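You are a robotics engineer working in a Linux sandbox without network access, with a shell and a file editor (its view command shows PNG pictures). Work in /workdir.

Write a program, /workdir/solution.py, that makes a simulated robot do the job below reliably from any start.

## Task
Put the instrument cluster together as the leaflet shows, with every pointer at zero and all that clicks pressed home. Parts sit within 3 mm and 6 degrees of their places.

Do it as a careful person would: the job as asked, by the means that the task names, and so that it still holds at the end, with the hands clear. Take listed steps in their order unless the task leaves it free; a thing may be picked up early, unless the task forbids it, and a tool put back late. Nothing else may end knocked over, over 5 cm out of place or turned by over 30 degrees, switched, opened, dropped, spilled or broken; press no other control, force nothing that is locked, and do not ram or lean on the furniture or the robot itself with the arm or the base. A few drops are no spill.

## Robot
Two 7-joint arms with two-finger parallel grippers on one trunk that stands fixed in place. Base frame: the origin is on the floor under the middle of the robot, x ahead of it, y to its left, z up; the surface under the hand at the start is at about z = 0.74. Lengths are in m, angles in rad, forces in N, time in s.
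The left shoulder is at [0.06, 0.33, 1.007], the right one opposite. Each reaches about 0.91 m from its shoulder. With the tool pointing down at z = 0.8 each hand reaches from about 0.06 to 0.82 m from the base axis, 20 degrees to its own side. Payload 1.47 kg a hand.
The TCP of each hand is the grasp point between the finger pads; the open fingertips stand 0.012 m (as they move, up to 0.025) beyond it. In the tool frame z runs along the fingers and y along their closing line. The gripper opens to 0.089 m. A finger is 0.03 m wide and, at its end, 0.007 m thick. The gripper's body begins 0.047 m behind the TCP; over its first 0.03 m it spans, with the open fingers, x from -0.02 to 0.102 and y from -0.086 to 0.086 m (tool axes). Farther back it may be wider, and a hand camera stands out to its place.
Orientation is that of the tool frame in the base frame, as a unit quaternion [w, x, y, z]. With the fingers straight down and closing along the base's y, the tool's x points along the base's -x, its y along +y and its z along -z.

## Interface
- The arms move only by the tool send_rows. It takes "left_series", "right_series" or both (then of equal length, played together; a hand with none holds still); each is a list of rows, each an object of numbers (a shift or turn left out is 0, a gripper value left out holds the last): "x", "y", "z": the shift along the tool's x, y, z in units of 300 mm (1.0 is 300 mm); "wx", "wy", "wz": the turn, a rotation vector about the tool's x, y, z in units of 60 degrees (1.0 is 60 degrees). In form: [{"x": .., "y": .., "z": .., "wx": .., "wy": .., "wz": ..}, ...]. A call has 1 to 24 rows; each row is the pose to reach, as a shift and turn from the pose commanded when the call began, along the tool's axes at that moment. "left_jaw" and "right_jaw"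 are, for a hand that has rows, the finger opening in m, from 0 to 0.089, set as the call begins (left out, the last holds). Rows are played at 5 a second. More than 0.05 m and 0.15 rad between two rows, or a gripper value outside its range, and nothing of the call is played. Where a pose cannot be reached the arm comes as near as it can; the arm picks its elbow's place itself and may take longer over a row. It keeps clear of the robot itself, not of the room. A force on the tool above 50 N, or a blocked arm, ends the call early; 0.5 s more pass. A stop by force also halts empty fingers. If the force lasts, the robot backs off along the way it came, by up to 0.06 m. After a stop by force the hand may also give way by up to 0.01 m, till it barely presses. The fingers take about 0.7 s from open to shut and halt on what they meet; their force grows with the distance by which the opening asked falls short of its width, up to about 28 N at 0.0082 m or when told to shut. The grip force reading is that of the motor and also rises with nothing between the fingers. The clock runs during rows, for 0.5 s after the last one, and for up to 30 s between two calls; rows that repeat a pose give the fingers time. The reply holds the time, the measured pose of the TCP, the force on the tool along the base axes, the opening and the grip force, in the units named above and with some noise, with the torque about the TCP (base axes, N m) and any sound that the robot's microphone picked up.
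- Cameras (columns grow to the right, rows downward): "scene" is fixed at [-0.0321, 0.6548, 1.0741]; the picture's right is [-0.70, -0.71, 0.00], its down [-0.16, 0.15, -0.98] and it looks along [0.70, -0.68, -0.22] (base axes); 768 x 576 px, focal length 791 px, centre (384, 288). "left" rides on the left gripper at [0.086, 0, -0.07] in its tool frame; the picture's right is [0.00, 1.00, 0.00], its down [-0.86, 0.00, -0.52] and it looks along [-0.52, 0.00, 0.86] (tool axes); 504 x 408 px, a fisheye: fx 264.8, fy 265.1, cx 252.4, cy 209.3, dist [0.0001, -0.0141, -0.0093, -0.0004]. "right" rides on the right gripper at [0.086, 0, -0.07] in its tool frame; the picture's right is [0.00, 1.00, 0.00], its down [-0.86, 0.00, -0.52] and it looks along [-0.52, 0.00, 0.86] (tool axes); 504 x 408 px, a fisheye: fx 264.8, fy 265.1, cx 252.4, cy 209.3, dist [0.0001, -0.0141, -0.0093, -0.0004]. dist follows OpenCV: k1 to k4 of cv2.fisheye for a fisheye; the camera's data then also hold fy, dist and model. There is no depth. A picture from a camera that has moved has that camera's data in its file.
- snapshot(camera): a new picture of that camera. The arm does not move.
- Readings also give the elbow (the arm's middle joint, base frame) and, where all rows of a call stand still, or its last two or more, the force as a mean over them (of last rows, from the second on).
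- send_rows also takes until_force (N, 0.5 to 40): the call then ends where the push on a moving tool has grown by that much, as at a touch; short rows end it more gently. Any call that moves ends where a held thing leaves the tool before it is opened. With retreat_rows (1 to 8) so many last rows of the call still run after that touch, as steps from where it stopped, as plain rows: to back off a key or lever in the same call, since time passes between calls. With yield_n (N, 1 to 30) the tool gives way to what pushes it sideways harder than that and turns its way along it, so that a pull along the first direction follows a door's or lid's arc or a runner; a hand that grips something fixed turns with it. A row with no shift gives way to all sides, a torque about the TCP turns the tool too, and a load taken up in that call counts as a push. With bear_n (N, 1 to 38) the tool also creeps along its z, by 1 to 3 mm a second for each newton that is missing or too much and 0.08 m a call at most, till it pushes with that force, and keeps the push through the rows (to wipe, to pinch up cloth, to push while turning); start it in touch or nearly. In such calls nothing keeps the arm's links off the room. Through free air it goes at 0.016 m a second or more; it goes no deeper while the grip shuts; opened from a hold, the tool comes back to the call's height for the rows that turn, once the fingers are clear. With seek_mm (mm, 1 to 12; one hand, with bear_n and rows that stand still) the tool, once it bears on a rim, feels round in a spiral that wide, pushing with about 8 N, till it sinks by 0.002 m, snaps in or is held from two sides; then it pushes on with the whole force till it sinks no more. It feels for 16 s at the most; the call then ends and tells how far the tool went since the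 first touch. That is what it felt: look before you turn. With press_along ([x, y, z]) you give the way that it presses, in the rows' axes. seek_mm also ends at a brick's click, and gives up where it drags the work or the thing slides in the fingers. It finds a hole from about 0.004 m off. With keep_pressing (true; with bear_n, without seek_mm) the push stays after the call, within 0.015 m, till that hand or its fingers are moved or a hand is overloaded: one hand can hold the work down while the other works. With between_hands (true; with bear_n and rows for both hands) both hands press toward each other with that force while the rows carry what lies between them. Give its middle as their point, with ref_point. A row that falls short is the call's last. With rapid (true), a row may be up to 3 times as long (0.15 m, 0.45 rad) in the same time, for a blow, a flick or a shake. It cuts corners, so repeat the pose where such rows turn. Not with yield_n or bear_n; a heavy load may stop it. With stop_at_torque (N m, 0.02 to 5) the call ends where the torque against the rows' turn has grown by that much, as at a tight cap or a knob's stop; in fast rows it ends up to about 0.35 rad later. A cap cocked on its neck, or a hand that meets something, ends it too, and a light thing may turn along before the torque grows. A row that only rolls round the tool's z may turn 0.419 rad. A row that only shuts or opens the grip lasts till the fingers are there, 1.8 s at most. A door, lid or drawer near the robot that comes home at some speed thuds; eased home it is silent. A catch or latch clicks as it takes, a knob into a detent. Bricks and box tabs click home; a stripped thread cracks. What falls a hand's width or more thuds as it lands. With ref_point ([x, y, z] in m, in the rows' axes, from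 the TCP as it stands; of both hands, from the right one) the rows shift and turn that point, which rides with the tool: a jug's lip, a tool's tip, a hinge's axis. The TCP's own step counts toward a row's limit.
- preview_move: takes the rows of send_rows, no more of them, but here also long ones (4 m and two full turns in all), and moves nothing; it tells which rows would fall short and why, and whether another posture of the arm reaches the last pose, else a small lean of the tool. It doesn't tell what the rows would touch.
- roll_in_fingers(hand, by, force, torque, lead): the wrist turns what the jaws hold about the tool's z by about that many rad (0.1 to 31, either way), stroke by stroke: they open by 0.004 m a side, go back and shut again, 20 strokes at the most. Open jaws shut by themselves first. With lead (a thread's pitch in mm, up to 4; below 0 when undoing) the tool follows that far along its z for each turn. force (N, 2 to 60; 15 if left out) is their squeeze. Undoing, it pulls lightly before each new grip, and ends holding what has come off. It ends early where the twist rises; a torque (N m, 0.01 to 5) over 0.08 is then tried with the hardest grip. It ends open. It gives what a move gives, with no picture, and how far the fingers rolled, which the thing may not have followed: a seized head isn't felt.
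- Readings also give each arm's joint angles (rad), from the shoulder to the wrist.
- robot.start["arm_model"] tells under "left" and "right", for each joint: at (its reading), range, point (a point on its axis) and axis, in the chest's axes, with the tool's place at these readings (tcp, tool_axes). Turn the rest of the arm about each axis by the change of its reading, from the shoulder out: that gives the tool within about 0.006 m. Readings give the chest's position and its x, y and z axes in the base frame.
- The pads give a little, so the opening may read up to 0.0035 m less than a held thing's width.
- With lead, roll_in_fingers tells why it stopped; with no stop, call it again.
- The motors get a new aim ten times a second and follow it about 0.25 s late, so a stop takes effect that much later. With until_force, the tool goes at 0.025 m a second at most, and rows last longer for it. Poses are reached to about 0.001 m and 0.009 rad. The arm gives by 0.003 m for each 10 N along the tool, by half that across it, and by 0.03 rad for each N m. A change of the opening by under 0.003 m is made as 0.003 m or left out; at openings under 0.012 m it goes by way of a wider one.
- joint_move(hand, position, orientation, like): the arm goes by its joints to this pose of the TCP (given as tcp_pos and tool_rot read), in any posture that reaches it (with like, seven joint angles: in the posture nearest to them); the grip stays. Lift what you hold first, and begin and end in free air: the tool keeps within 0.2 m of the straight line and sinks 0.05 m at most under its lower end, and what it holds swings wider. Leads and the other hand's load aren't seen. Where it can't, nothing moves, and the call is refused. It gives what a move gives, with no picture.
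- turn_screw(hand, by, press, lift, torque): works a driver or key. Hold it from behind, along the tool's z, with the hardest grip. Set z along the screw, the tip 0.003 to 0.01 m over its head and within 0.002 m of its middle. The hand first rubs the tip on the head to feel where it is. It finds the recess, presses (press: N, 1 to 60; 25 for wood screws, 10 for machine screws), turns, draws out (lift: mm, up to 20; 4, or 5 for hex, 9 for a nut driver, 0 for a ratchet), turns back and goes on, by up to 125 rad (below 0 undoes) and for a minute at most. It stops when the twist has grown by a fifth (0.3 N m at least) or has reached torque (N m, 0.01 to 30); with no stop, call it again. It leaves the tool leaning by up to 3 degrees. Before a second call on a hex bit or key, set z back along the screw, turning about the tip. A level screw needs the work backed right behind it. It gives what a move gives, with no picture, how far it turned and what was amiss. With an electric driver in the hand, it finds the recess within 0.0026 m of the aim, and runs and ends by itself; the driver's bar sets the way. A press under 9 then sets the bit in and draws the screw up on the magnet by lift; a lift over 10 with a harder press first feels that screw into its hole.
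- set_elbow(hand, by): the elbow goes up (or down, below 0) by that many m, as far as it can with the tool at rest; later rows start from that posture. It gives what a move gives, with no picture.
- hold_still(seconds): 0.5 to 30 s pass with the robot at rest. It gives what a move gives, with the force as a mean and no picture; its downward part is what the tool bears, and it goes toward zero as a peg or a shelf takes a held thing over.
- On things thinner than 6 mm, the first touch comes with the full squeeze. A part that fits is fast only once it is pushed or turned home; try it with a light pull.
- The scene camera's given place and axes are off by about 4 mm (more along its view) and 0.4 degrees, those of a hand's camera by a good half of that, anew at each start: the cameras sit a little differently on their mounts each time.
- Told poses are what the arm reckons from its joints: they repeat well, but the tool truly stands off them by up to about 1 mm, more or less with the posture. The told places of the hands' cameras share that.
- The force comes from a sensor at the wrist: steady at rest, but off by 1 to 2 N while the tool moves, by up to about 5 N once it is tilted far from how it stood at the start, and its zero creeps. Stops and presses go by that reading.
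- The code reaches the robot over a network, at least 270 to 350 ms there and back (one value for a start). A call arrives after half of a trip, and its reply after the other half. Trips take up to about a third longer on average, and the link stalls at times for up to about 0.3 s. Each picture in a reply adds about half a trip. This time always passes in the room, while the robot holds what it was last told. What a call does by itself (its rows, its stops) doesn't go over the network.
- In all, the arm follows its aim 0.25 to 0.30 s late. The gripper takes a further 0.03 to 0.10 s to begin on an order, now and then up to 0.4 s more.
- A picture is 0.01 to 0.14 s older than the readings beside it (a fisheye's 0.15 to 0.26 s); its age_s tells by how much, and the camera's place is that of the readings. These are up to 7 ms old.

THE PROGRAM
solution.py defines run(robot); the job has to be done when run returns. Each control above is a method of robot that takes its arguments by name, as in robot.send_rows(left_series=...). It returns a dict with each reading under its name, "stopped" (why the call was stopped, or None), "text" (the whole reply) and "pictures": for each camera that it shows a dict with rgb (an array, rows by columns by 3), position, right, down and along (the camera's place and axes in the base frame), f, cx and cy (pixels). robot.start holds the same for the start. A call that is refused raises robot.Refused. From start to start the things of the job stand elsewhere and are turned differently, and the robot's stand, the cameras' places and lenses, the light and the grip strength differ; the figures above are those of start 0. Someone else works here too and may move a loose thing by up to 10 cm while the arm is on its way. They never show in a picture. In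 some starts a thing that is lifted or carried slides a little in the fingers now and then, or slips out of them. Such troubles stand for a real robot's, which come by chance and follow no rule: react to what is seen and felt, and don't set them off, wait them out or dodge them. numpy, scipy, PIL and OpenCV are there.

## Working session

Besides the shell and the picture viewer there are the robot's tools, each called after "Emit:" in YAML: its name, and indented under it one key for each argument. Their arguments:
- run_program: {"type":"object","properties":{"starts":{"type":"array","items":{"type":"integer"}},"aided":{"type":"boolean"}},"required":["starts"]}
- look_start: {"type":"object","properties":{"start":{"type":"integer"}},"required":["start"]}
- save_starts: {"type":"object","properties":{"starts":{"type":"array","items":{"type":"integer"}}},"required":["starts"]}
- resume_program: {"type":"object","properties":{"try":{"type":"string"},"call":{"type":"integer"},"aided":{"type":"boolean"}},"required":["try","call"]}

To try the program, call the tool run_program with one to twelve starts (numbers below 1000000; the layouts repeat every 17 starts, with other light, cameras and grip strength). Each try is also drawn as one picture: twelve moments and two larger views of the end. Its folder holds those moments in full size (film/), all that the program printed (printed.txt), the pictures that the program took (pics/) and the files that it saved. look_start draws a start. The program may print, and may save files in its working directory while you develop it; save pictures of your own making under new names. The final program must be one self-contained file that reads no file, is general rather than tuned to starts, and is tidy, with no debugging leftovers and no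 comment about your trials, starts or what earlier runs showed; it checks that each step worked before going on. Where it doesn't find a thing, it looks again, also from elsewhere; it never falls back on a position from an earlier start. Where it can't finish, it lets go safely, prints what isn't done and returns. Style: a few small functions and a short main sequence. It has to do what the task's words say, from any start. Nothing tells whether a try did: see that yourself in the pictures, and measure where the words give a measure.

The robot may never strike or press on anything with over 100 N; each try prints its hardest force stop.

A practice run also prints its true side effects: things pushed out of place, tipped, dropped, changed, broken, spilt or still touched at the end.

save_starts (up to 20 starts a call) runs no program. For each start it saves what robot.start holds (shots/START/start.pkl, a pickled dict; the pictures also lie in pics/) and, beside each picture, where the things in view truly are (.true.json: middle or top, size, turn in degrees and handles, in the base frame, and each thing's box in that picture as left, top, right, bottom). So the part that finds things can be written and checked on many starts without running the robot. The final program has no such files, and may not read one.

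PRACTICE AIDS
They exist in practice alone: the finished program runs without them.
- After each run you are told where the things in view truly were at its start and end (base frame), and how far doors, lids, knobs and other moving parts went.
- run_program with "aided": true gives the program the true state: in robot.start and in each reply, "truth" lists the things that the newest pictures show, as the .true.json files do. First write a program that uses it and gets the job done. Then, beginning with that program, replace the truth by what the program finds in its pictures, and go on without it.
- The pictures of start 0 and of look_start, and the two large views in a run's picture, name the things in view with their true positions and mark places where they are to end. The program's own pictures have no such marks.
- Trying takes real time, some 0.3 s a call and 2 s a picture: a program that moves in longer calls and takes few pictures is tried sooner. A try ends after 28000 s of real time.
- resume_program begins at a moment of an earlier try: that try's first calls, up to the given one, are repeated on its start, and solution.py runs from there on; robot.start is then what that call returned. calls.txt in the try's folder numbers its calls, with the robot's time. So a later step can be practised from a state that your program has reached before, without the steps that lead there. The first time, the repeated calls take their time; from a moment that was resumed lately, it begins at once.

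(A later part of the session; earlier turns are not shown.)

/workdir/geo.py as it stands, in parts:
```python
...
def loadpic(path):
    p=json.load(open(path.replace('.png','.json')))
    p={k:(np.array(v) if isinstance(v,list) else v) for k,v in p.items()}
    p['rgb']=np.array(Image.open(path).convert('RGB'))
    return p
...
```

```bash
cd /workdir; cat > xlib.py <<'EOF'
import numpy as np, cv2, pickle
from scipy.spatial.transform import Rotation as Rot
def qmat(q): return Rot.from_quat([q[1],q[2],q[3],q[0]]).as_matrix()
def matq(R):
    q=Rot.from_matrix(R).as_quat(); return [float(q[3]),float(q[0]),float(q[1]),float(q[2])]
DOWN=np.diag([-1.,1.,-1.])
def rz(a): return Rot.from_euler('z',a,degrees=True).as_matrix()
def ry(a): return Rot.from_euler('y',a,degrees=True).as_matrix()
def rx(a): return Rot.from_euler('x',a,degrees=True).as_matrix()
CAM=np.array([0.086,0,-0.07])
class Arm:
    def __init__(s,robot,side):
        s.robot=robot; s.side=side; s.last=robot.start; s.sync()
    def sync(s):
        s.p=np.array(s.last[s.side+'_tcp_pos'],float); s.R=qmat(s.last[s.side+'_tool_rot'])
    def get(s,k): return np.array(s.last[s.side+'_'+k],float)
    def rows(s,poses):
        out=[]
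        for p,R in poses:
            d=s.R.T@(p-s.p)/0.3; w=Rot.from_matrix(s.R.T@R).as_rotvec()/(np.pi/3)
            out.append(dict(zip(('x','y','z','wx','wy','wz'),map(float,(*d,*w)))))
        return out
    def go(s,p,R=None,jaw=None,step=0.04,hold=0,verbose=False,**kw):
        p=np.array(p,float); R=s.R if R is None else R
        w=Rot.from_matrix(s.R.T@R).as_rotvec()
        n=max(1,int(np.ceil(max(np.linalg.norm(p-s.p)/step,np.linalg.norm(w)/0.14))))
        poses=[(s.p+(p-s.p)*i/n,s.R@Rot.from_rotvec(w*i/n).as_matrix()) for i in range(1,n+1)]+[(p,R)]*hold
        while poses:
            part,poses=poses[:20],poses[20:]
            a={s.side+'_series':s.rows(part)}
            if jaw is not None: a[s.side+'_jaw']=jaw
            s.last=s.robot.send_rows(**a,**kw)
            s.p,s.R=part[-1]
            if verbose: print(s.last['text'])
            if s.last['stopped']:
                print('STOP',s.last['stopped']); s.sync(); break
        e=s.get('tcp_pos')-s.p; er=Rot.from_matrix(qmat(s.get('tool_rot'))@s.R.T).as_rotvec()
        print(s.side,'t=%.1f'%s.last['time_s'],'at',s.get('tcp_pos'),'err mm',np.round(e*1e3,1),'deg',np.round(np.degrees(er),2),'F',s.get('ft_force'),'w',s.get('grip_width'),'q',s.get('joint angles'),'pics',list(s.last.get('pictures',{})))
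        return s.last
    def snap(s):
        s.last=s.robot.snapshot(camera=s.side); return s.last['pictures'][s.side]
    def view(s,target,dist,yaw=0,pitch=0,**kw):
        """camera axis through target; pitch = tool's lean (0 = straight down, + = looking more forward)"""
        R=rz(yaw)@ry(-pitch)@DOWN
        along=R@np.array([-0.5169,0,0.856])
        s.go(np.array(target)-dist*along-R@CAM,R,hold=2,**kw)
        return s.snap()
EOF
cat > x1.py <<'EOF'
def run(robot):
    L,Rr=Arm(robot,'left'),Arm(robot,'right')
    L.go([0.40,0.35,1.0],DOWN,verbose=True)
    b=np.array([0.742,0.02,0.74]); u=np.array([0.235,-0.972,0]); nh=np.array([0.972,0.235,0])
    up=nh*0.52+np.array([0,0,0.854])
    for a,h in [(0.21,0.17),(0.07,0.23),(0.16,0.23),(0.26,0.23),(0.35,0.23),(0.35,0.15),(0.26,0.15),(0.16,0.15),(0.07,0.15)]:
        Rr.view(b+a*u+h*up,0.25 if a==0.21 else 0.135,yaw=13.6,pitch=27)
    for a in (0.1,0.31):
        Rr.view(b+a*u+0.07*up,0.17,yaw=13.6,pitch=10)
    Rr.go([0.5,-0.2,1.0],DOWN)
    for t in ([0.503,-0.08,0.76],[0.653,-0.08,0.77],[0.487,-0.408,0.76],[0.634,-0.424,0.76]):
        Rr.view(t,0.2)
        Rr.view(t,0.17,pitch=-25)
    Rr.go([0.4,-0.35,1.0],DOWN)
    for t in ([0.653,0.205,0.77],[0.52,0.13,0.76],[0.52,0.3,0.76],[0.43,0.02,0.76]):
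        L.view(t,0.2)
        L.view(t,0.17,pitch=-25)
    print(L.last['text'])
EOF
cat xlib.py x1.py > solution.py
```

```text
(no output)
```

Emit:
run_program:
  starts: [0]
  aided: true

```text
start 0: the program ran to its end; ended at 85 s after 57 calls; force stops 0; side effects: none; picture: runs/002_start0/film.png
truly, at the start (base frame, m): cluster circuit board middle [0.653, -0.08, 0.786], turned -90.0 degrees; dial plate middle [0.653, 0.205, 0.763], turned -90.0 degrees; blue dial lamp middle [0.532, 0.091, 0.754], turned -98.0 degrees; blue dial lamp middle [0.734, 0.271, 0.746], turned -10.0 degrees; mileage display middle [0.534, 0.339, 0.756], turned 18.0 degrees; long orange pointer middle [0.494, 0.129, 0.759], turned -90.0 degrees; long orange pointer middle [0.494, 0.237, 0.759], turned -90.0 degrees; short orange pointer middle [0.5, 0.177, 0.759], turned -90.0 degrees; short orange pointer middle [0.5, 0.285, 0.759], turned -90.0 degrees; black cluster hood middle [0.487, -0.408, 0.759], turned -96.0 degrees; clear cluster lens middle [0.634, -0.424, 0.763], turned -96.0 degrees; red trip button middle [0.42, -0.009, 0.754], turned -32.0 degrees; cluster housing middle [0.503, -0.08, 0.763], turned -90.0 degrees; wide blue kit board middle [0.565, 0.058, 0.75], turned -90.0 degrees; small blue kit board middle [0.554, -0.415, 0.753], turned -96.0 degrees
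truly, at the end (base frame, m): cluster circuit board middle [0.653, -0.08, 0.786], turned -90.0 degrees; dial plate middle [0.653, 0.205, 0.763], turned -90.0 degrees; blue dial lamp middle [0.532, 0.091, 0.754], turned -98.0 degrees; mileage display middle [0.534, 0.339, 0.756], turned 18.0 degrees; long orange pointer middle [0.494, 0.129, 0.759], turned -90.0 degrees; long orange pointer middle [0.494, 0.237, 0.759], turned -90.0 degrees; short orange pointer middle [0.5, 0.177, 0.759], turned -90.0 degrees; short orange pointer middle [0.5, 0.285, 0.759], turned -90.0 degrees; black cluster hood middle [0.487, -0.408, 0.759], turned -96.0 degrees; clear cluster lens middle [0.634, -0.424, 0.763], turned -96.0 degrees; red trip button middle [0.42, -0.009, 0.754], turned -32.0 degrees; cluster housing middle [0.503, -0.08, 0.763], turned -90.0 degrees; wide blue kit board middle [0.565, 0.058, 0.75], turned -90.0 degrees; small blue kit board middle [0.554, -0.415, 0.753], turned -96.0 degrees
-73.9  55.1   0.9] deg [ 0.04 -2.16 -0.36] F [-0.1  0.4 -0.2] w 0.0889 q [ 0.26   1.339  0.993  0.408 -0.716  1.894 -2.498] pics []
right t=48.9 at [ 0.394  -0.3519  0.8533] err mm [-75.6  56.1  -7.9] deg [ 0.34 -2.06 -0.23] F [-0.1  0.2 -0.1] w 0.0889 q [-1.904  0.993  1.871  2.621 -1.045  1.18  -2.424] pics []
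right t=51.7 at [ 0.4431 -0.3523  0.8233] err mm [-74.1  55.7  -5.9] deg [ 0.31 -2.16 -0.19] F [-0.1  0.2  0.4] w 0.0889 q [-1.274  0.916  1.417  2.094 -0.791  1.473 -2.552] pics []
right t=54.3 at [ 0.5406 -0.3689  0.8589] err mm [-76.   55.1  -2.3] deg [ 0.34 -1.95 -0.11] F [-0.5  0.1  0.1] w 0.0889 q [-1.379  0.89   1.504  2.107 -1.002  1.164 -2.543] pics []
right t=57.1 at [ 0.59   -0.3687  0.828 ] err mm [-74.2  55.3  -1.2] deg [ 0.4  -2.27 -0.32] F [-0.3  0.1  0. ] w 0.0889 q [-0.784  1.072  1.166  1.395 -0.819  1.67  -2.724] pics []
right t=60.5 at [ 0.3194 -0.2949  0.9891] err mm [-80.6  55.1 -10.9] deg [ 0.11 -2.41 -0.23] F [ 0.  -0.3  0.2] w 0.0889 q [-1.972  1.14   2.449  2.588 -0.648  1.553 -2.311] pics []
left t=64.3 at [0.6364 0.2045 0.8713] err mm [ 0.8 -0.5  0.1] deg [0. 0. 0.] F [ 0.1 -0.1  0. ] w 0.0889 q [ 0.501  0.517 -0.347  1.655  0.201  1.005 -3.054] pics []
left t=66.6 at [0.6743 0.2051 0.845 ] err mm [-8.9  0.1  5.8] deg [ 0.   -4.83  0.  ] F [-0.2 -0.2  0.1] w 0.0889 q [ 0.248  1.159 -0.243  0.571  0.265  1.777 -3.025] pics []
left t=69.7 at [0.4922 0.13   0.8523] err mm [-10.4   0.   -8.9] deg [ 0.11 -4.93  0.11] F [0.4 0.  0.2] w 0.0889 q [ 7.260e-01  1.400e-01 -2.830e-01  2.258e+00  2.000e-03  6.740e-01
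 -2.693e+00] pics []
left t=72.3 at [0.5425 0.13   0.8245] err mm [-7.7  0.  -4.7] deg [ 0.02 -4.85  0.11] F [-0.3 -0.3  0.3] w 0.0889 q [ 0.518  0.607 -0.22   1.6    0.241  1.295 -2.93 ] pics []
left t=75.3 at [0.4925 0.3    0.8521] err mm [-10.1   0.   -9.1] deg [ 0.   -4.59 -0.11] F [0.2 0.  0.1] w 0.0889 q [ 4.330e-01  9.000e-03 -3.610e-01  2.417e+00 -3.000e-03  6.350e-01
 -3.068e+00] pics []
left t=78.2 at [0.5428 0.2996 0.8248] err mm [-7.4 -0.4 -4.4] deg [-0.16 -4.72 -0.2 ] F [-0.3 -0.2  0.4] w 0.0889 q [-0.052  0.494  0.124  1.77  -0.037  1.236 -3.058] pics []
left t=81.8 at [0.4028 0.02   0.8448] err mm [ -9.8   0.  -16.4] deg [-0.11 -4.7  -0.11] F [0.2 0.  0.1] w 0.0889 q [ 0.358  0.129  0.398  2.297 -0.168  0.672 -2.265] pics []
left t=84.5 at [0.4526 0.0199 0.8167] err mm [ -7.6  -0.1 -12.5] deg [-0.05 -4.61 -0.22] F [-0.2 -0.2  0.1] w 0.0889 q [ 0.257  0.541  0.384  1.778  0.009  1.148 -2.531] pics []
taken
```

```bash
cd /workdir; ls -R runs/002_start0 | head -120 | tr '\n' ' '; cut -c1-260 runs/002_start0/printed.txt | head -60; head -c 1500 runs/002_start0/calls.txt
```

```text
runs/002_start0: calls.txt film film.png pics printed.txt solution.py  runs/002_start0/film: 00_0s.png 01_6s.png 02_18s.png 03_23s.png 04_28s.png 05_40s.png 06_45s.png 07_57s.png 08_64s.png 09_70s.png 10_82s.png 11_85s.png  runs/002_start0/pics: 000_left.json 000_left.png 000_right.json 000_right.png 000_scene.json 000_scene.png 004_right.json 004_right.png 006_right.json 006_right.png 009_right.json 009_right.png 011_right.json 011_right.png 013_right.json 013_right.png 016_right.json 016_right.png 018_right.json 018_right.png 021_right.json 021_right.png 023_right.json 023_right.png 026_right.json 026_right.png 028_right.json 028_right.png 032_right.json 032_right.png 035_right.json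 035_right.png 037_right.json 037_right.png 040_right.json 040_right.png 042_right.json 042_right.png 045_right.json 045_right.png 047_right.json 047_right.png 050_right.json 050_right.png 054_left.json 054_left.png 056_left.json 056_left.png 059_left.json 059_left.png 061_left.json 061_left.png 064_left.json 064_left.png 066_left.json 066_left.png 069_left.json 069_left.png 071_left.json 071_left.png time_s: 2.6
left_tcp_pos: [0.4007, 0.3493, 0.9996]
left_tool_rot: [0.0, 0.0, 1.0, 0.0]
left_ft_force: [0.0, -0.1, -0.1]
left_ft_torque: [0.02, -0.01, 0.0]
left_grip_width: 0.0889
left_finger_force: 0.0
left_joint angles: [0.508, -0.524, -0.473, 2.379, -0.243, 1.246, -2.972]
left_elbow: [-0.0211, 0.4029, 1.2841]
right_tcp_pos: [0.4355, -0.1559, 1.0018]
right_tool_rot: [0.0, 0.0, 1.0, 0.001]
right_ft_force: [-0.1, 0.0, 0.2]
right_ft_torque: [0.01, -0.02, 0.0]
right_grip_width: 0.0889
right_finger_force: 0.0
right_joint angles: [1.452, -0.354, -0.902, 2.15, -0.291, 1.23, -2.461]
right_elbow: [0.092, -0.406, 1.2932]
left joints allow a turn about the tool's z of: [1.047, -6.283]
chest position: [0.0001, 0.0002, 1.007]
chest axes: [[1.0, 0.0, 0.0], [0.0, 1.0, 0.0], [0.0, 0.0, 1.0]]
left t=2.6 at [0.4007 0.3493 0.9996] err mm [ 0.7 -0.7 -0.4] deg [0. 0. 0.] F [ 0.  -0.1 -0.1] w 0.0889 q [ 0.508 -0.524 -0.473  2.379 -0.243  1.246 -2.972] pics []
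right t=5.8 at [ 0.7764 -0.1895  0.9937] err mm [ 0.1 -1.7 -0.2] deg [ 0.09 -0.14 -0.11] F [0.1 0.  0. ] w 0.0889 q [-0.051  0.592  0.33   1.354 -0.23   0.754 -3.065] pics []
right t=8.5 at [ 0.8289 -0.0887  0.9881] err mm [-39.7 -67.3   3.7] deg [-0.07 -0.02 -0.04] F [-0.3  0.   0.5] w 0.0889 q [ 0.276  1.173  0.229  0.335 -0.269  1.175 -3.019] pics []
right t=10.9 at [ 0.8506 -0.1769  0.9868] err mm [-39.2 -68.    2.4] deg [-0.05  0.1  -0.15] F [ 0.  -0.1  0. ] w 0.0889 q [ 0.045  1.127  0.588  0.476 -0.56   1.14  -3.068] pics []
right t=13.2 at [ 0.8589 -0.2199  0.9868] err mm [-54.4 -13.8   2.4] deg [ 0.18 -0.24  0.02] F [ 0.4 -0.2  0. ] w 0.0889 q [-0.07   1.229  1.105  0.41  -1.045  1.234 -3.077] pics []
right t=15.3 at [ 0.862  -0.2399  0.986 ] err mm [-72.4  53.7   1.6] deg [ 0.17 -0.58 -0.24] F [-0.1  0.1  0.2] w 0.0889 q [-0.129  1.255  1.279  0.442 -1.208  1.255 -3.075] pics []
right t=17.7 at [ 0.8221 -0.2486  0.9174] err mm [-71.9  54.7   1.3] deg [ 0.05 -0.73 -0.14] F [ 0.2 -0.2  0.1] w 0.0889 q [-0.548  1.208  1.304  1.155 -1.297  1.031 -2.784] pics []
right t=20.2 at [ 0.8011 -0.1613  0.9174] err mm [-71.8  54.6   1.3] deg [ 0.03 -0.62 -0.14] F [-0.1  0.   0.1] w 0.0889 q [-0.433  1.157  1.257  1.206 -1.306  1.021 -2.621] pics []
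right t=22.8 at [ 0.7787 -0.0647  0.9182] err mm [-70.7  54.    2.1] deg [ 0.07 -0.73 -0.25] F [0.4 0.2 0.3] w 0.0889 q [-0.25   1.15   1.227  1.157 -1.339  1.058 -2.48 ] pics []
right t=25.2 at [0.7574 0.0234 0.9173] err mm [-70.8  54.6   1.2] deg [ 0.06 -0.59 -0.26] F [-0.1  0.3  0.3] w 0.0889 q [-0.03   1.185  1.203  1.011 -1.37   1.117 -2.402] pics []
right t=27.8 at [ 0.716  -0.0177  0.8749] err mm [-70.3  54.5   1.1] deg [ 0.17 -0.61 -0.22] F [ 0.2 -0.2 -0.1] w 0.0889 q [-0.058  1.21   1.222  0.981 -1.187  1.349 -2.519] pics []
right t=30.9 at [ 0.7647 -0.2215  0.8745] err mm [-71.   54.8   0.7] deg [ 0.16 -0.61 -0.11] F [-0.4 -0.2  0.2] w 0.0889 q [-0.45   1.206  1.279  1.108 -1.182  1.316 -2.78 ] pics []
right t=34.5 at [ 0.4277 -0.1449  0.9969] err mm [-72.3  55.1  -3.1] deg [ 0.11 -0.8   0.  ] F [0.  0.5 0. ] w 0.0889 q [-1.155  0.845  1.998  2.133 -0.763  1.471 -2.039] pics []
right t=36.9 at [ 0.4157 -0.0243  0.8589] err mm [-69.9  55.7  -2.3] deg [ 0.23 -0.69  0.  ] F [-0.2 -0.1  0.1] w 0.0889 q [-0.602  0.773  1.477  2.145 -0.901  1.107 -1.798] pics []
right t=39.6 at [ 0.4639 -0.0236  0.8273] err mm [-69.3  56.4  -1.9] deg [ 0.04 -0.76 -0.36] F [-0.1  0.   0. ] w 0.0889 q [-0.325  1.061  1.246  1.625 -0.667  1.457 -2.087] pics []
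right t=42.3 at [ 0.5654 -0.0248  0.871 ] err mm [-70.2  55.2  -0.2] deg [ 0.23 -0.57 -0.23] F [0.1 0.2 0. ] w 0.0889 q [-0.328  0.923  1.232  1.607 -0.911  1.271 -2.072] pics []
right t=44.7 at [ 0.6093 -0.0249  0.8401] err mm [-73.9  55.1   0.9] deg [ 0.04 -2.16 -0.36] F [-0.1  0.4 -0.2] w 0.0889 q [ 0.26   1.339  0.993  0.408 -0.716  1.894 -2.498] pics []
right t=48.9 at [ 0.394  -0.3519  0.8533] err mm [-75.6  56.1  -7.9] deg [ 0.34 -2.06 -0.23] F [-0.1  0.2 -0.1] w 0.0889 q [-1.904  0.993  1.871  2.621 -1.045  1.18  -2.424] pics []
right t=51.7 at [ 0.4431 -0.3523  0.8233] err mm [-74.1  55.7  -5.9] deg [ 0.31 -2.16 -0.19] F [-0.1  0.2  0.4] w 0.0889 q [-1.274  0.916  1.417  2.094 -0.791  1.473 -2.552] pics []
right t=54.3 at [ 0.5406 -0.3689  0.8589] err mm [-76.   55.1  -2.3] deg [ 0.34 -1.95 -0.11] F [-0.5  0.1  0.1] w 0.0889 q [-1.379  0.89   1.504  2.107 -1.002  1.164 -2.543] pics []
right t=57.1 at [ 0.59   -0.3687  0.828 ] err mm [-74.2  55.3  -1.2] deg [ 0.4  -2.27 -0.32] F [-0.3  0.1  0. ] w 0.0889 q [-0.784  1.072  1.166  1.395 -0.819  1.67  -2.724] pics []
right t=60.5 at [ 0.3194 -0.2949  0.9891] err mm [-80.6  55.1 -10.9] deg [ 0.11 -2.41 -0.23] F [ 0.  -0.3  0.2] w 0.0889 q [-1.972  1.14   2.449  2.588 -0.648  1.553 -2.311] pics []
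left t=64.3 at [0.6364 0.2045 0.8713] err mm [ 0.8 -0.5  0.1] deg [0. 0. 0.] F [ 0.1 -0.1  0. ] w 0.0889 q [ 0.501  0.517 -0.347  1.655  0.201  1.005 -3.054] pics []
left t=66.6 at [0.6743 0.2051 0.845 ] err mm [-8.9  0.1  5.8] deg [ 0.   -4.83  0.  ] F [-0.2 -0.2  0.1] w 0.0889 q [ 0.248  1.159 -0.243  0.571  0.265  1.777 -3.025] pics []
left t=69.7 at [0.4922 0.13   0.8523] err mm [-10.4   0.   -8.9] deg [ 0.11 -4.93  0.11] F [0.4 0.  0.2] w 0.0889 q [ 7.260e-01  1.400e-01 -2.830e-01  2.258e+00  2.000e-03  6.740e-01
 -2.693e+00] pics []
left t=72.3 at [0.5425 0.13   0.8245] err mm [-7.7  0.  -4.7] deg [ 0.02 -4.85  0.11] F [-0.3 -0.3  0.3] w 0.0889 q [ 0.518  0.607 -0.22   1.6    0.241  1.295 -2.93 ] pics []
left t=75.3 at [0.4925 0.3    0.8521] err mm [-10.1   0.   -9.1] deg [ 0.   -4.59 -0.11] F [0.2 0.  0.1] w 0.0889 q [ 4.330e-01  9.000e-03 -3.610e-01  2.417e+00 -3.000e-03  6.350e-01
 -3.068e+00] pics []
left t=78.2 at [0.5428 0.2996 0.8248] err mm [-7.4 -0.4 -4.4] deg [-0.16 -4.72 -0.2 ] F [-0.3 -0.2  0.4] w 0.0889 q [-0.052  0.494  0.124  1.77  -0.037  1.236 -3.058] pics []
left t=81.8 at [0.4028 0.02   0.8448] err mm [ -9.8   0.  -16.4] deg [-0.11 -4.7  -0.11] F [0.2 0.  0.1] w 0.0889 q [ 0.358  0.129  0.398  2.297 -0.168  0.672 -2.265] pics []
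left t=84.5 at [0.4526 0.0199 0.8167] err mm [ -7.6  -0.1 -12.5] deg [-0.05 -4.61 -0.22] F [-0.2 -0.2  0.1] w 0.0889 q [ 0.257  0.541  0.384  1.778  0.009  1.148 -2.531] pics []
taken
1 2.6 s send_rows
2 5.8 s send_rows
3 6.2 s snapshot
4 8.5 s send_rows
5 8.8 s snapshot
6 10.9 s send_rows
7 11.3 s snapshot
8 13.2 s send_rows
9 13.6 s snapshot
10 15.3 s send_rows
11 15.7 s snapshot
12 17.7 s send_rows
13 18.1 s snapshot
14 20.2 s send_rows
15 20.6 s snapshot
16 22.8 s send_rows
17 23.1 s snapshot
18 25.2 s send_rows
19 25.7 s snapshot
20 27.8 s send_rows
21 28.2 s snapshot
22 30.9 s send_rows
23 31.3 s snapshot
24 34.5 s send_rows
25 36.9 s send_rows
26 37.2 s snapshot
27 39.6 s send_rows
28 40.0 s snapshot
29 42.3 s send_rows
30 42.7 s snapshot
31 44.7 s send_rows
32 45.1 s snapshot
33 48.9 s send_rows
34 49.3 s snapshot
35 51.7 s send_rows
36 52.0 s snapshot
37 54.3 s send_rows
38 54.8 s snapshot
39 57.1 s send_rows
40 57.5 s snapshot
41 60.5 s send_rows
42 64.3 s send_rows
43 64.7 s snapshot
44 66.6 s send_rows
45 66.9 s snapshot
46 69.7 s send_rows
47 70.0 s snapshot
48 72.3 s send_rows
49 72.8 s snapshot
50 75.3 s send_rows
51 75.7 s snapshot
52 78.2 s send_rows
53 78.6 s snapshot
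54 81.8 s send_rows
55 82.2 s snapshot
56 84.5 s send_rows
57 84.9 s snapshot
```

```bash
cd /workdir; python3 -c "
from geo import *
b=np.array([0.742,0.02,0.74]); u=np.array([0.235,-0.972,0]); nh=np.array([0.972,0.235,0]); up=nh*0.52+np.array([0,0,0.854])
ims=[]
for n in ['004','006','009','013','016','018','021','023','026','028']:
    p=loadpic(f'runs/002_start0/pics/{n}_right.png')
    ims.append(p['rgb'][::-1,::-1])
Image.fromarray(np.vstack([np.hstack(ims[0:3]),np.hstack(ims[3:6]),np.hstack(ims[6:9])])).save('v/a.png')
"
```

```text
(no output)
```

View /workdir/v/a.png

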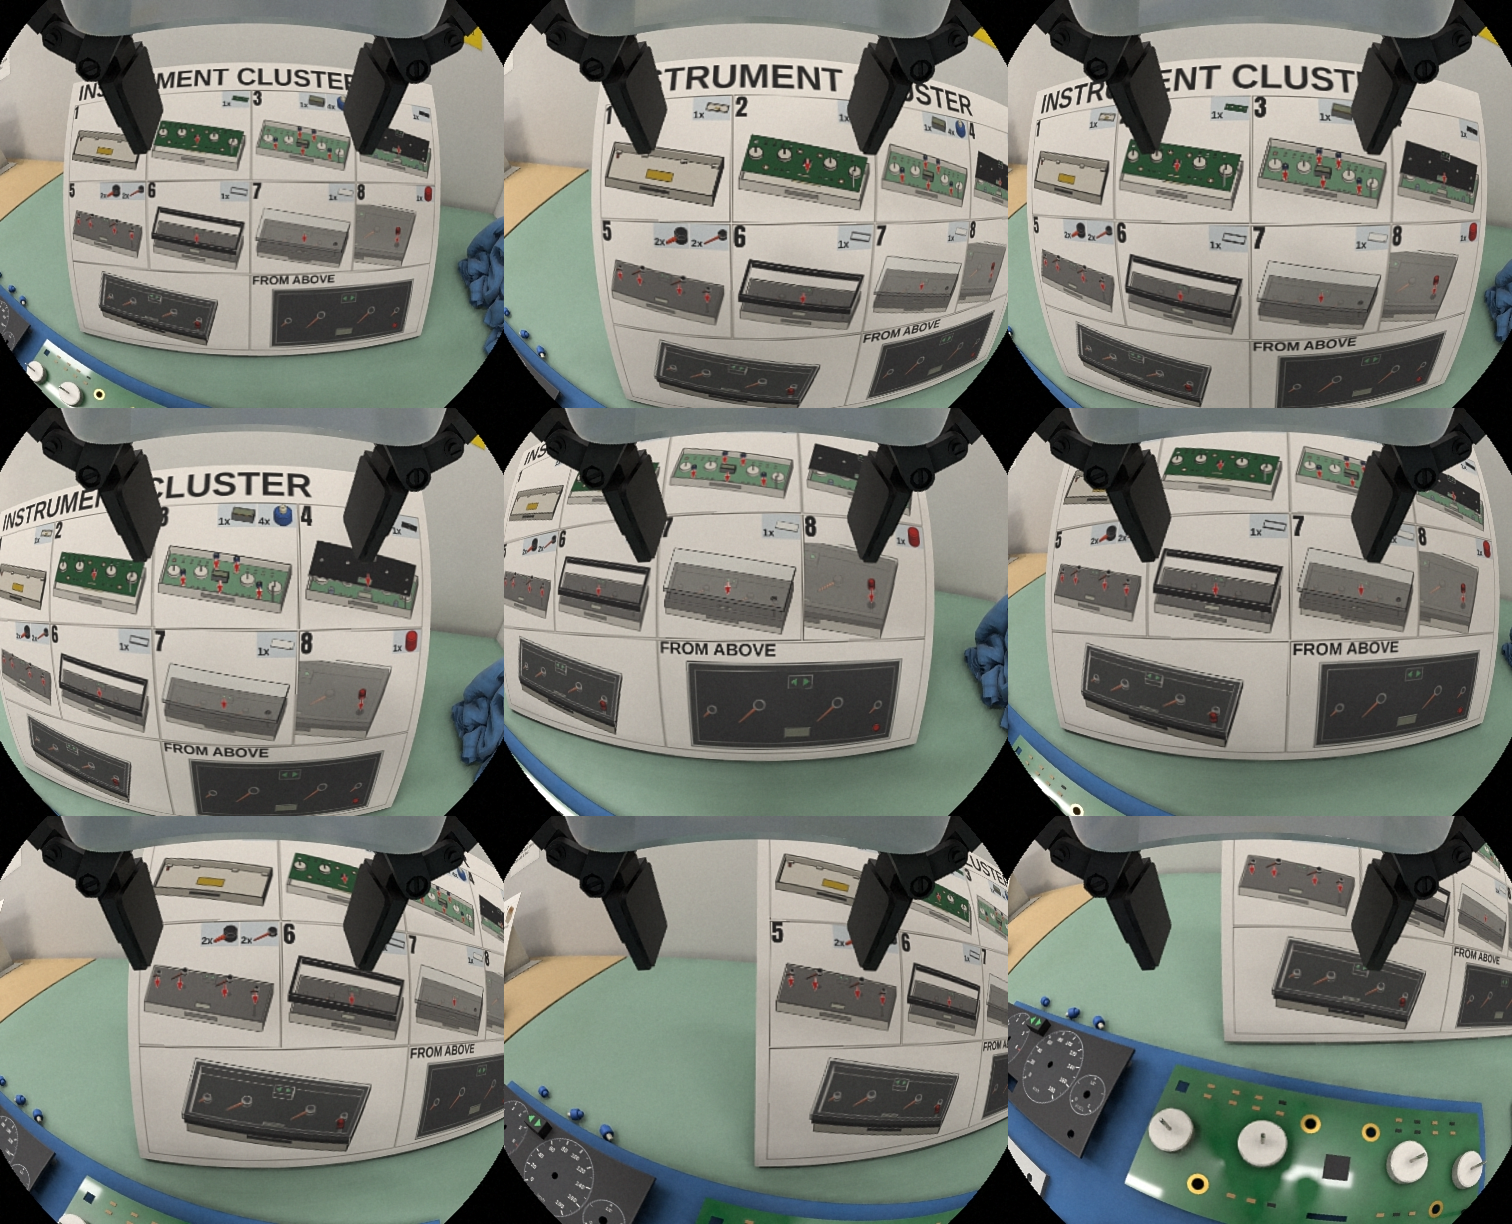

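```bash
cd /workdir; python3 -c "
from geo import *
def crop(n,box,k):
    p=loadpic(f'runs/002_start0/pics/{n}_right.png'); im=p['rgb'][::-1,::-1]
    x0,y0,x1,y1=box
    return cv2.resize(im[y0:y1,x0:x1],None,fx=k,fy=k,interpolation=cv2.INTER_LANCZOS4)
a=crop('013',(150,92,310,222),4); b=crop('016',(170,230,410,360),4)
c=crop('021',(135,110,295,240),4); d=crop('018',(130,110,370,240),4)
Image.fromarray(np.vstack([np.hstack([a,b]),np.hstack([c,d])])).save('v/a.png')
ims=[loadpic(f'runs/002_start0/pics/{n}.png')['rgb'][::-1,::-1] for n in ['032_right','035_right','037_right','040_right','042_right','047_right','050_right','054_left','056_left']]
Image.fromarray(np.vstack([np.hstack(ims[0:3]),np.hstack(ims[3:6]),np.hstack(ims[6:9])])).save('v/b.png')
"
```

```text
(no output)
```

View /workdir/v/a.png

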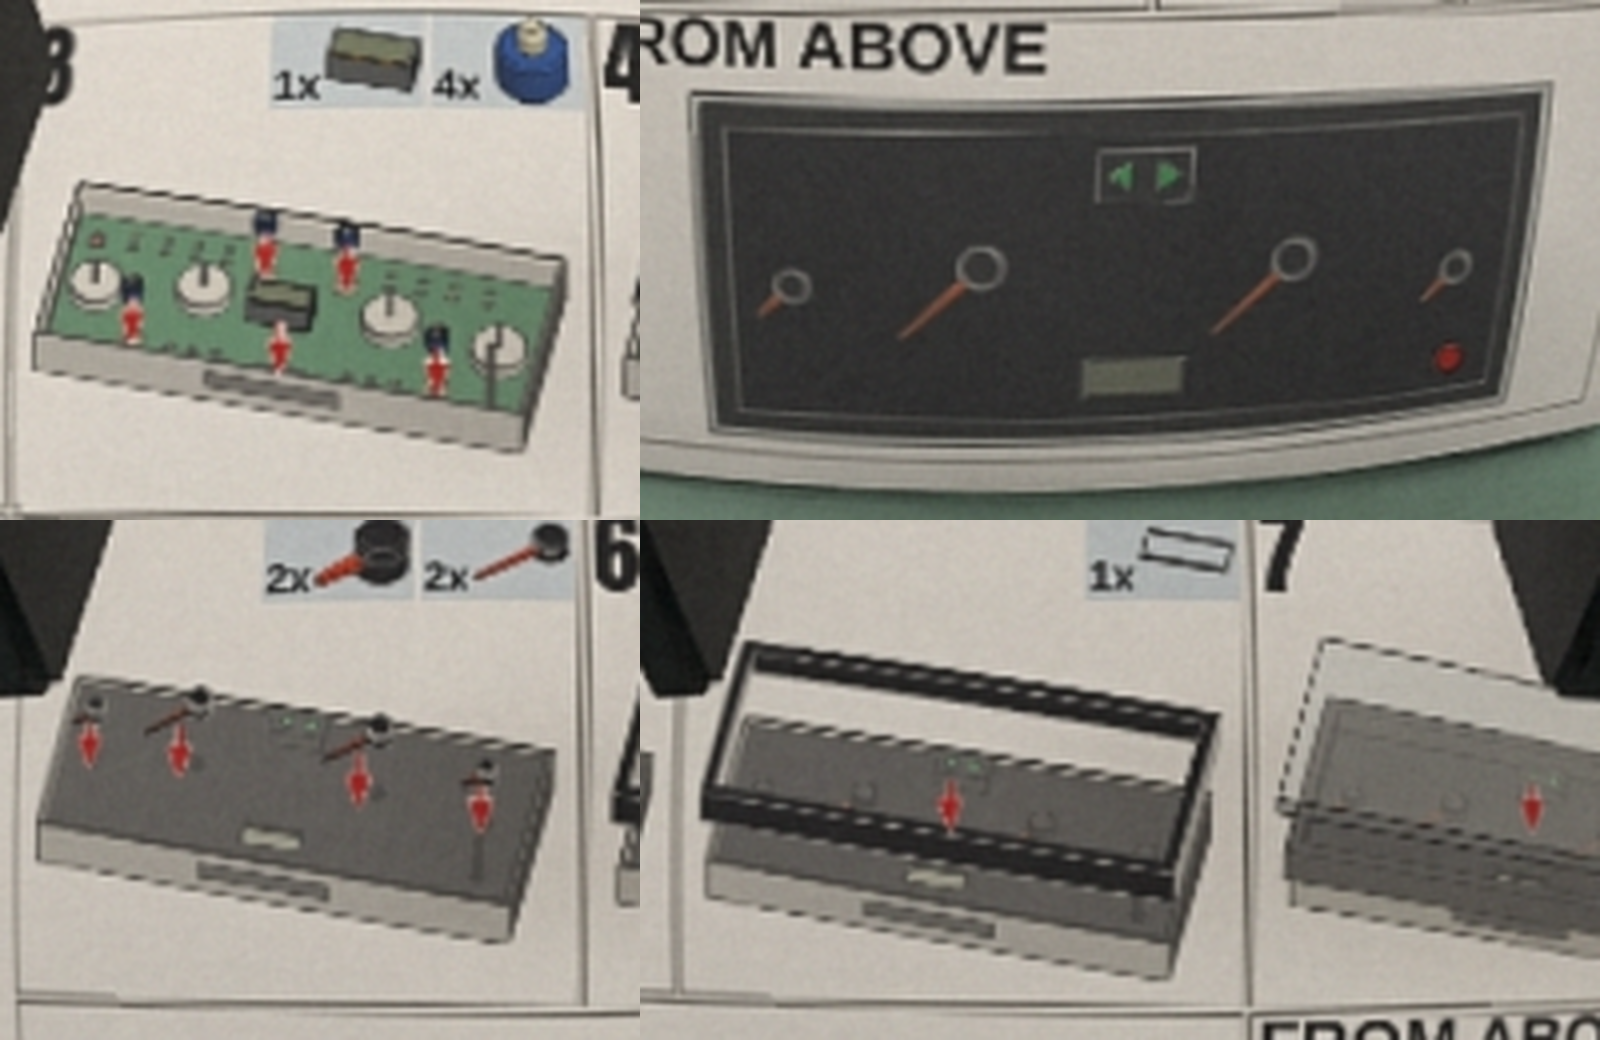

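View /workdir/v/b.png

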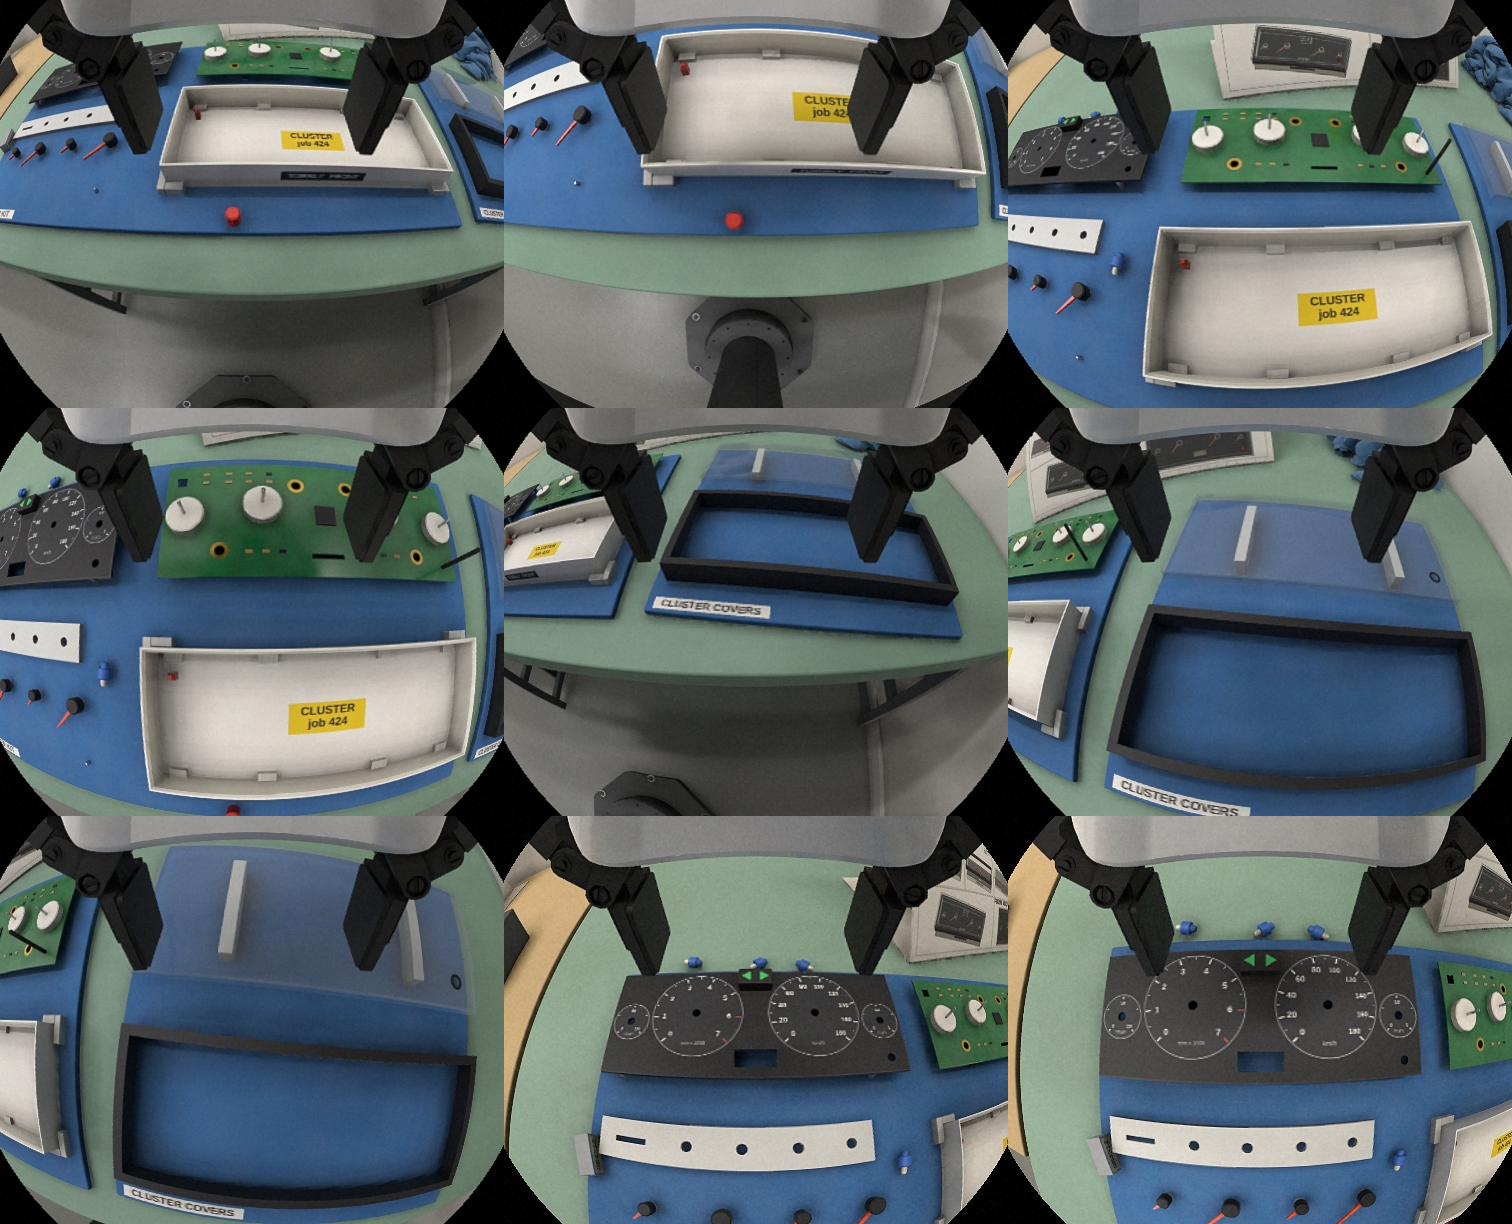

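View /workdir/runs/002_start0/film.png

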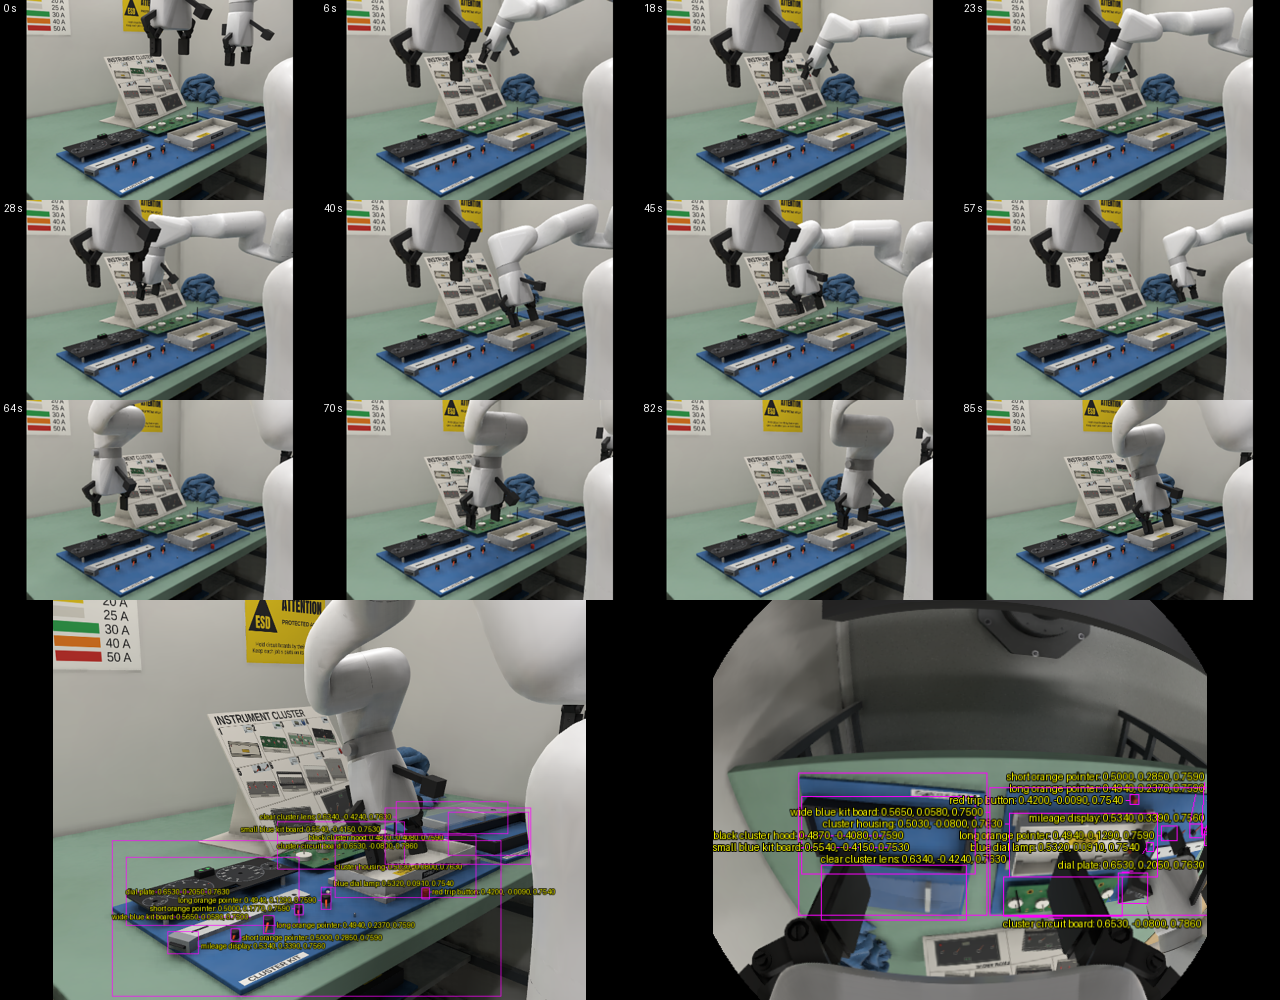

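```bash
cd /workdir; python3 - <<'EOF'
s=open('xlib.py').read()
s=s.replace("""                print('STOP',s.last['stopped']); s.sync(); break
""","""                print('STOP',s.last['stopped']); s.sync(); break
            if np.linalg.norm(s.get('tcp_pos')-s.p)>0.004 or Rot.from_matrix(qmat(s.get('tool_rot'))@s.R.T).magnitude()>0.02:
                print('SHORT',[l for l in s.last['text'].split('\\n') if not l.startswith(('left_','right_','chest','time_s','truth'))]); s.sync(); break
""")
open('xlib.py','w').write(s)
EOF
cat > x2.py <<'EOF'
def run(robot):
    L,Rr=Arm(robot,'left'),Arm(robot,'right')
    print(robot.start['truth'])
    def at(A,p,yaw=0,pitch=0,jaw=None):
        A.go(p,rz(yaw)@ry(-pitch)@DOWN,hold=2,jaw=jaw); A.snap()
    L.go([0.40,0.35,1.0],DOWN)
    at(Rr,[0.56,-0.08,0.86],0,-20)
    at(Rr,[0.53,-0.01,0.81],0,0)
    at(Rr,[0.53,-0.15,0.81],0,0)
    at(Rr,[0.68,-0.08,0.85],0,-10)
    at(Rr,[0.67,-0.01,0.825],0,0)
    at(Rr,[0.67,-0.15,0.84],0,0)
    at(Rr,[0.63,-0.10,0.83],0,25)
    Rr.go([0.55,-0.3,0.9],DOWN)
    at(Rr,[0.48,-0.40,0.81],0,25)
    at(Rr,[0.52,-0.46,0.81],0,0)
    at(Rr,[0.63,-0.42,0.805],0,20)
    at(Rr,[0.64,-0.50,0.805],0,0)
    at(Rr,[0.64,-0.34,0.805],0,0)
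    at(Rr,[0.60,-0.50,0.805],80,25)
    at(Rr,[0.63,-0.52,0.805],80,40)
    at(Rr,[0.49,-0.50,0.805],80,30)
    Rr.go([0.4,-0.35,1.0],DOWN)
    L.go([0.5,0.2,0.9],DOWN)
    at(L,[0.43,-0.009,0.81],0,10)
    at(L,[0.535,0.091,0.795],0,0)
    at(L,[0.535,0.091,0.795],-50,20)
    at(L,[0.50,0.15,0.795],0,20)
    at(L,[0.50,0.26,0.795],0,0)
    at(L,[0.534,0.339,0.795],-72,0)
    at(L,[0.534,0.32,0.795],-72,25)
    at(L,[0.534,0.339,0.795],18,20)
    at(L,[0.62,0.205,0.80],0,25)
    at(L,[0.68,0.26,0.81],0,0)
    at(L,[0.68,0.15,0.81],0,0)
    at(L,[0.65,0.32,0.80],-80,30)
    print(L.last['text'])
EOF
cat xlib.py x2.py > solution.py
```

```text
(no output)
```

Emit:
run_program:
  starts: [0]
  aided: true

```text
start 0: the program ran to its end; ended at 83 s after 58 calls; force stops 0; side effects: none; picture: runs/003_start0/film.png
truly, at the start (base frame, m): cluster circuit board middle [0.653, -0.08, 0.786], turned -90.0 degrees; dial plate middle [0.653, 0.205, 0.763], turned -90.0 degrees; blue dial lamp middle [0.532, 0.091, 0.754], turned -98.0 degrees; blue dial lamp middle [0.734, 0.271, 0.746], turned -10.0 degrees; mileage display middle [0.534, 0.339, 0.756], turned 18.0 degrees; long orange pointer middle [0.494, 0.129, 0.759], turned -90.0 degrees; long orange pointer middle [0.494, 0.237, 0.759], turned -90.0 degrees; short orange pointer middle [0.5, 0.177, 0.759], turned -90.0 degrees; short orange pointer middle [0.5, 0.285, 0.759], turned -90.0 degrees; black cluster hood middle [0.487, -0.408, 0.759], turned -96.0 degrees; clear cluster lens middle [0.634, -0.424, 0.763], turned -96.0 degrees; red trip button middle [0.42, -0.009, 0.754], turned -32.0 degrees; cluster housing middle [0.503, -0.08, 0.763], turned -90.0 degrees;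 wide blue kit board middle [0.565, 0.058, 0.75], turned -90.0 degrees; small blue kit board middle [0.554, -0.415, 0.753], turned -96.0 degrees
truly, at the end (base frame, m): cluster circuit board middle [0.653, -0.08, 0.786], turned -90.0 degrees; dial plate middle [0.653, 0.205, 0.763], turned -90.0 degrees; blue dial lamp middle [0.532, 0.091, 0.754], turned -98.0 degrees; blue dial lamp middle [0.73, 0.202, 0.746], turned -60.0 degrees; blue dial lamp middle [0.734, 0.271, 0.746], turned -10.0 degrees; mileage display middle [0.534, 0.339, 0.756], turned 18.0 degrees; long orange pointer middle [0.494, 0.129, 0.759], turned -90.0 degrees; long orange pointer middle [0.494, 0.237, 0.759], turned -90.0 degrees; short orange pointer middle [0.5, 0.177, 0.759], turned -90.0 degrees; short orange pointer middle [0.5, 0.285, 0.759], turned -90.0 degrees; black cluster hood middle [0.487, -0.408, 0.759], turned -96.0 degrees; clear cluster lens middle [0.634, -0.424, 0.763], turned -96.0 degrees; red trip button middle [0.42, -0.009, 0.754], turned -32.0 degrees; wide blue kit board middle [0.565, 0.058, 0.75], turned -90.0 degrees; small blue kit board middle [0.554, -0.415, 0.753], turned -96.0 degrees; cluster housing middle [0.503, -0.08, 0.763], turned -90.0 degrees
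-0.2  0.3 -0.1] deg [-0.23 -0.11  0.23] F [ 0.2 -0.4  0.2] w 0.0889 q [ 0.63   0.447 -0.175  1.988  0.119  0.714 -2.754] pics []
left t=56.0 at [0.5349 0.0911 0.795 ] err mm [-0.1  0.1  0. ] deg [-0.19  0.02  0.02] F [ 0.4 -0.3  0.1] w 0.0889 q [-0.501  0.565  0.874  2.234 -0.77   0.309 -3.072] pics []
left t=59.3 at [0.5006 0.15   0.7946] err mm [ 0.6  0.  -0.4] deg [-0.07 -0.15 -0.25] F [ 0.2 -0.3 -0.2] w 0.0889 q [-0.192  0.258  0.527  2.419 -0.977  0.274 -1.927] pics []
left t=61.8 at [0.5    0.2596 0.7955] err mm [ 0.  -0.4  0.5] deg [-0.11 -0.23  0.  ] F [ 0.  -0.3  0.1] w 0.0889 q [-0.618  0.298  0.764  2.325 -0.351  0.627 -2.73 ] pics []
SHORT ['left hand out of reach, approached as far as the arm can: row 7 (row 7: joint 7 at its end (1 is at the shoulder); short by 0.012 m and 0.157 rad)', "left joints allow a turn about the tool's z of: [0.0, -6.109]"]
left t=65.7 at [0.521  0.3103 0.7944] err mm [0. 0. 0.] deg [0. 0. 0.] F [ 0.1 -0.2  0.2] w 0.0889 q [-1.239  1.637  1.689  2.154 -1.566  1.709 -3.06 ] pics []
SHORT ['left hand out of reach, approached as far as the arm can: row 1 (row 1: joint 7 at its end (1 is at the shoulder); short by 0.003 m and 0.122 rad)', "left joints allow a turn about the tool's z of: [0.0, -6.109]"]
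left t=68.2 at [0.5218 0.3111 0.7956] err mm [0. 0. 0.] deg [0. 0. 0.] F [0.1 0.  0.1] w 0.0889 q [-1.239  1.635  1.693  2.15  -1.564  1.709 -3.061] pics []
left t=71.9 at [0.5341 0.3382 0.7945] err mm [ 0.1 -0.8 -0.5] deg [-0.01 -0.05 -0.02] F [ 0.3 -0.1 -0.1] w 0.0889 q [-1.422  1.703  1.639  2.402 -1.946  1.611 -1.888] pics []
left t=74.7 at [0.6201 0.204  0.7989] err mm [ 0.1 -1.  -1.1] deg [ 0.25  0.04 -0.06] F [ 0.3 -0.3  0. ] w 0.0889 q [-0.983  1.698  1.635  2.105 -2.039  1.497 -2.04 ] pics []
left t=77.3 at [0.6794 0.2591 0.8097] err mm [-0.6 -0.9 -0.3] deg [ 0.11  0.   -0.34] F [ 0.  -0.1  0. ] w 0.0889 q [-0.689  1.62   1.756  1.429 -1.648  1.747 -2.419] pics []
left t=79.8 at [0.6798 0.1492 0.809 ] err mm [-0.2 -0.8 -1. ] deg [0.11 0.   0.  ] F [ 0.1 -0.1  0.3] w 0.0889 q [-0.443  1.6    1.745  1.299 -1.649  1.731 -2.295] pics []
SHORT ['left hand out of reach, approached as far as the arm can: row 6 (row 6: joint 7 at its end (1 is at the shoulder); short by 0.007 m and 0.052 rad)', "left joints allow a turn about the tool's z of: [0.0, -6.109]"]
left t=82.7 at [0.6644 0.2356 0.8038] err mm [0. 0. 0.] deg [0. 0. 0.] F [ 0.1 -0.5  0.1] w 0.0889 q [-0.906  1.695  1.709  1.698 -1.607  1.454 -3.056] pics []
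taken
```

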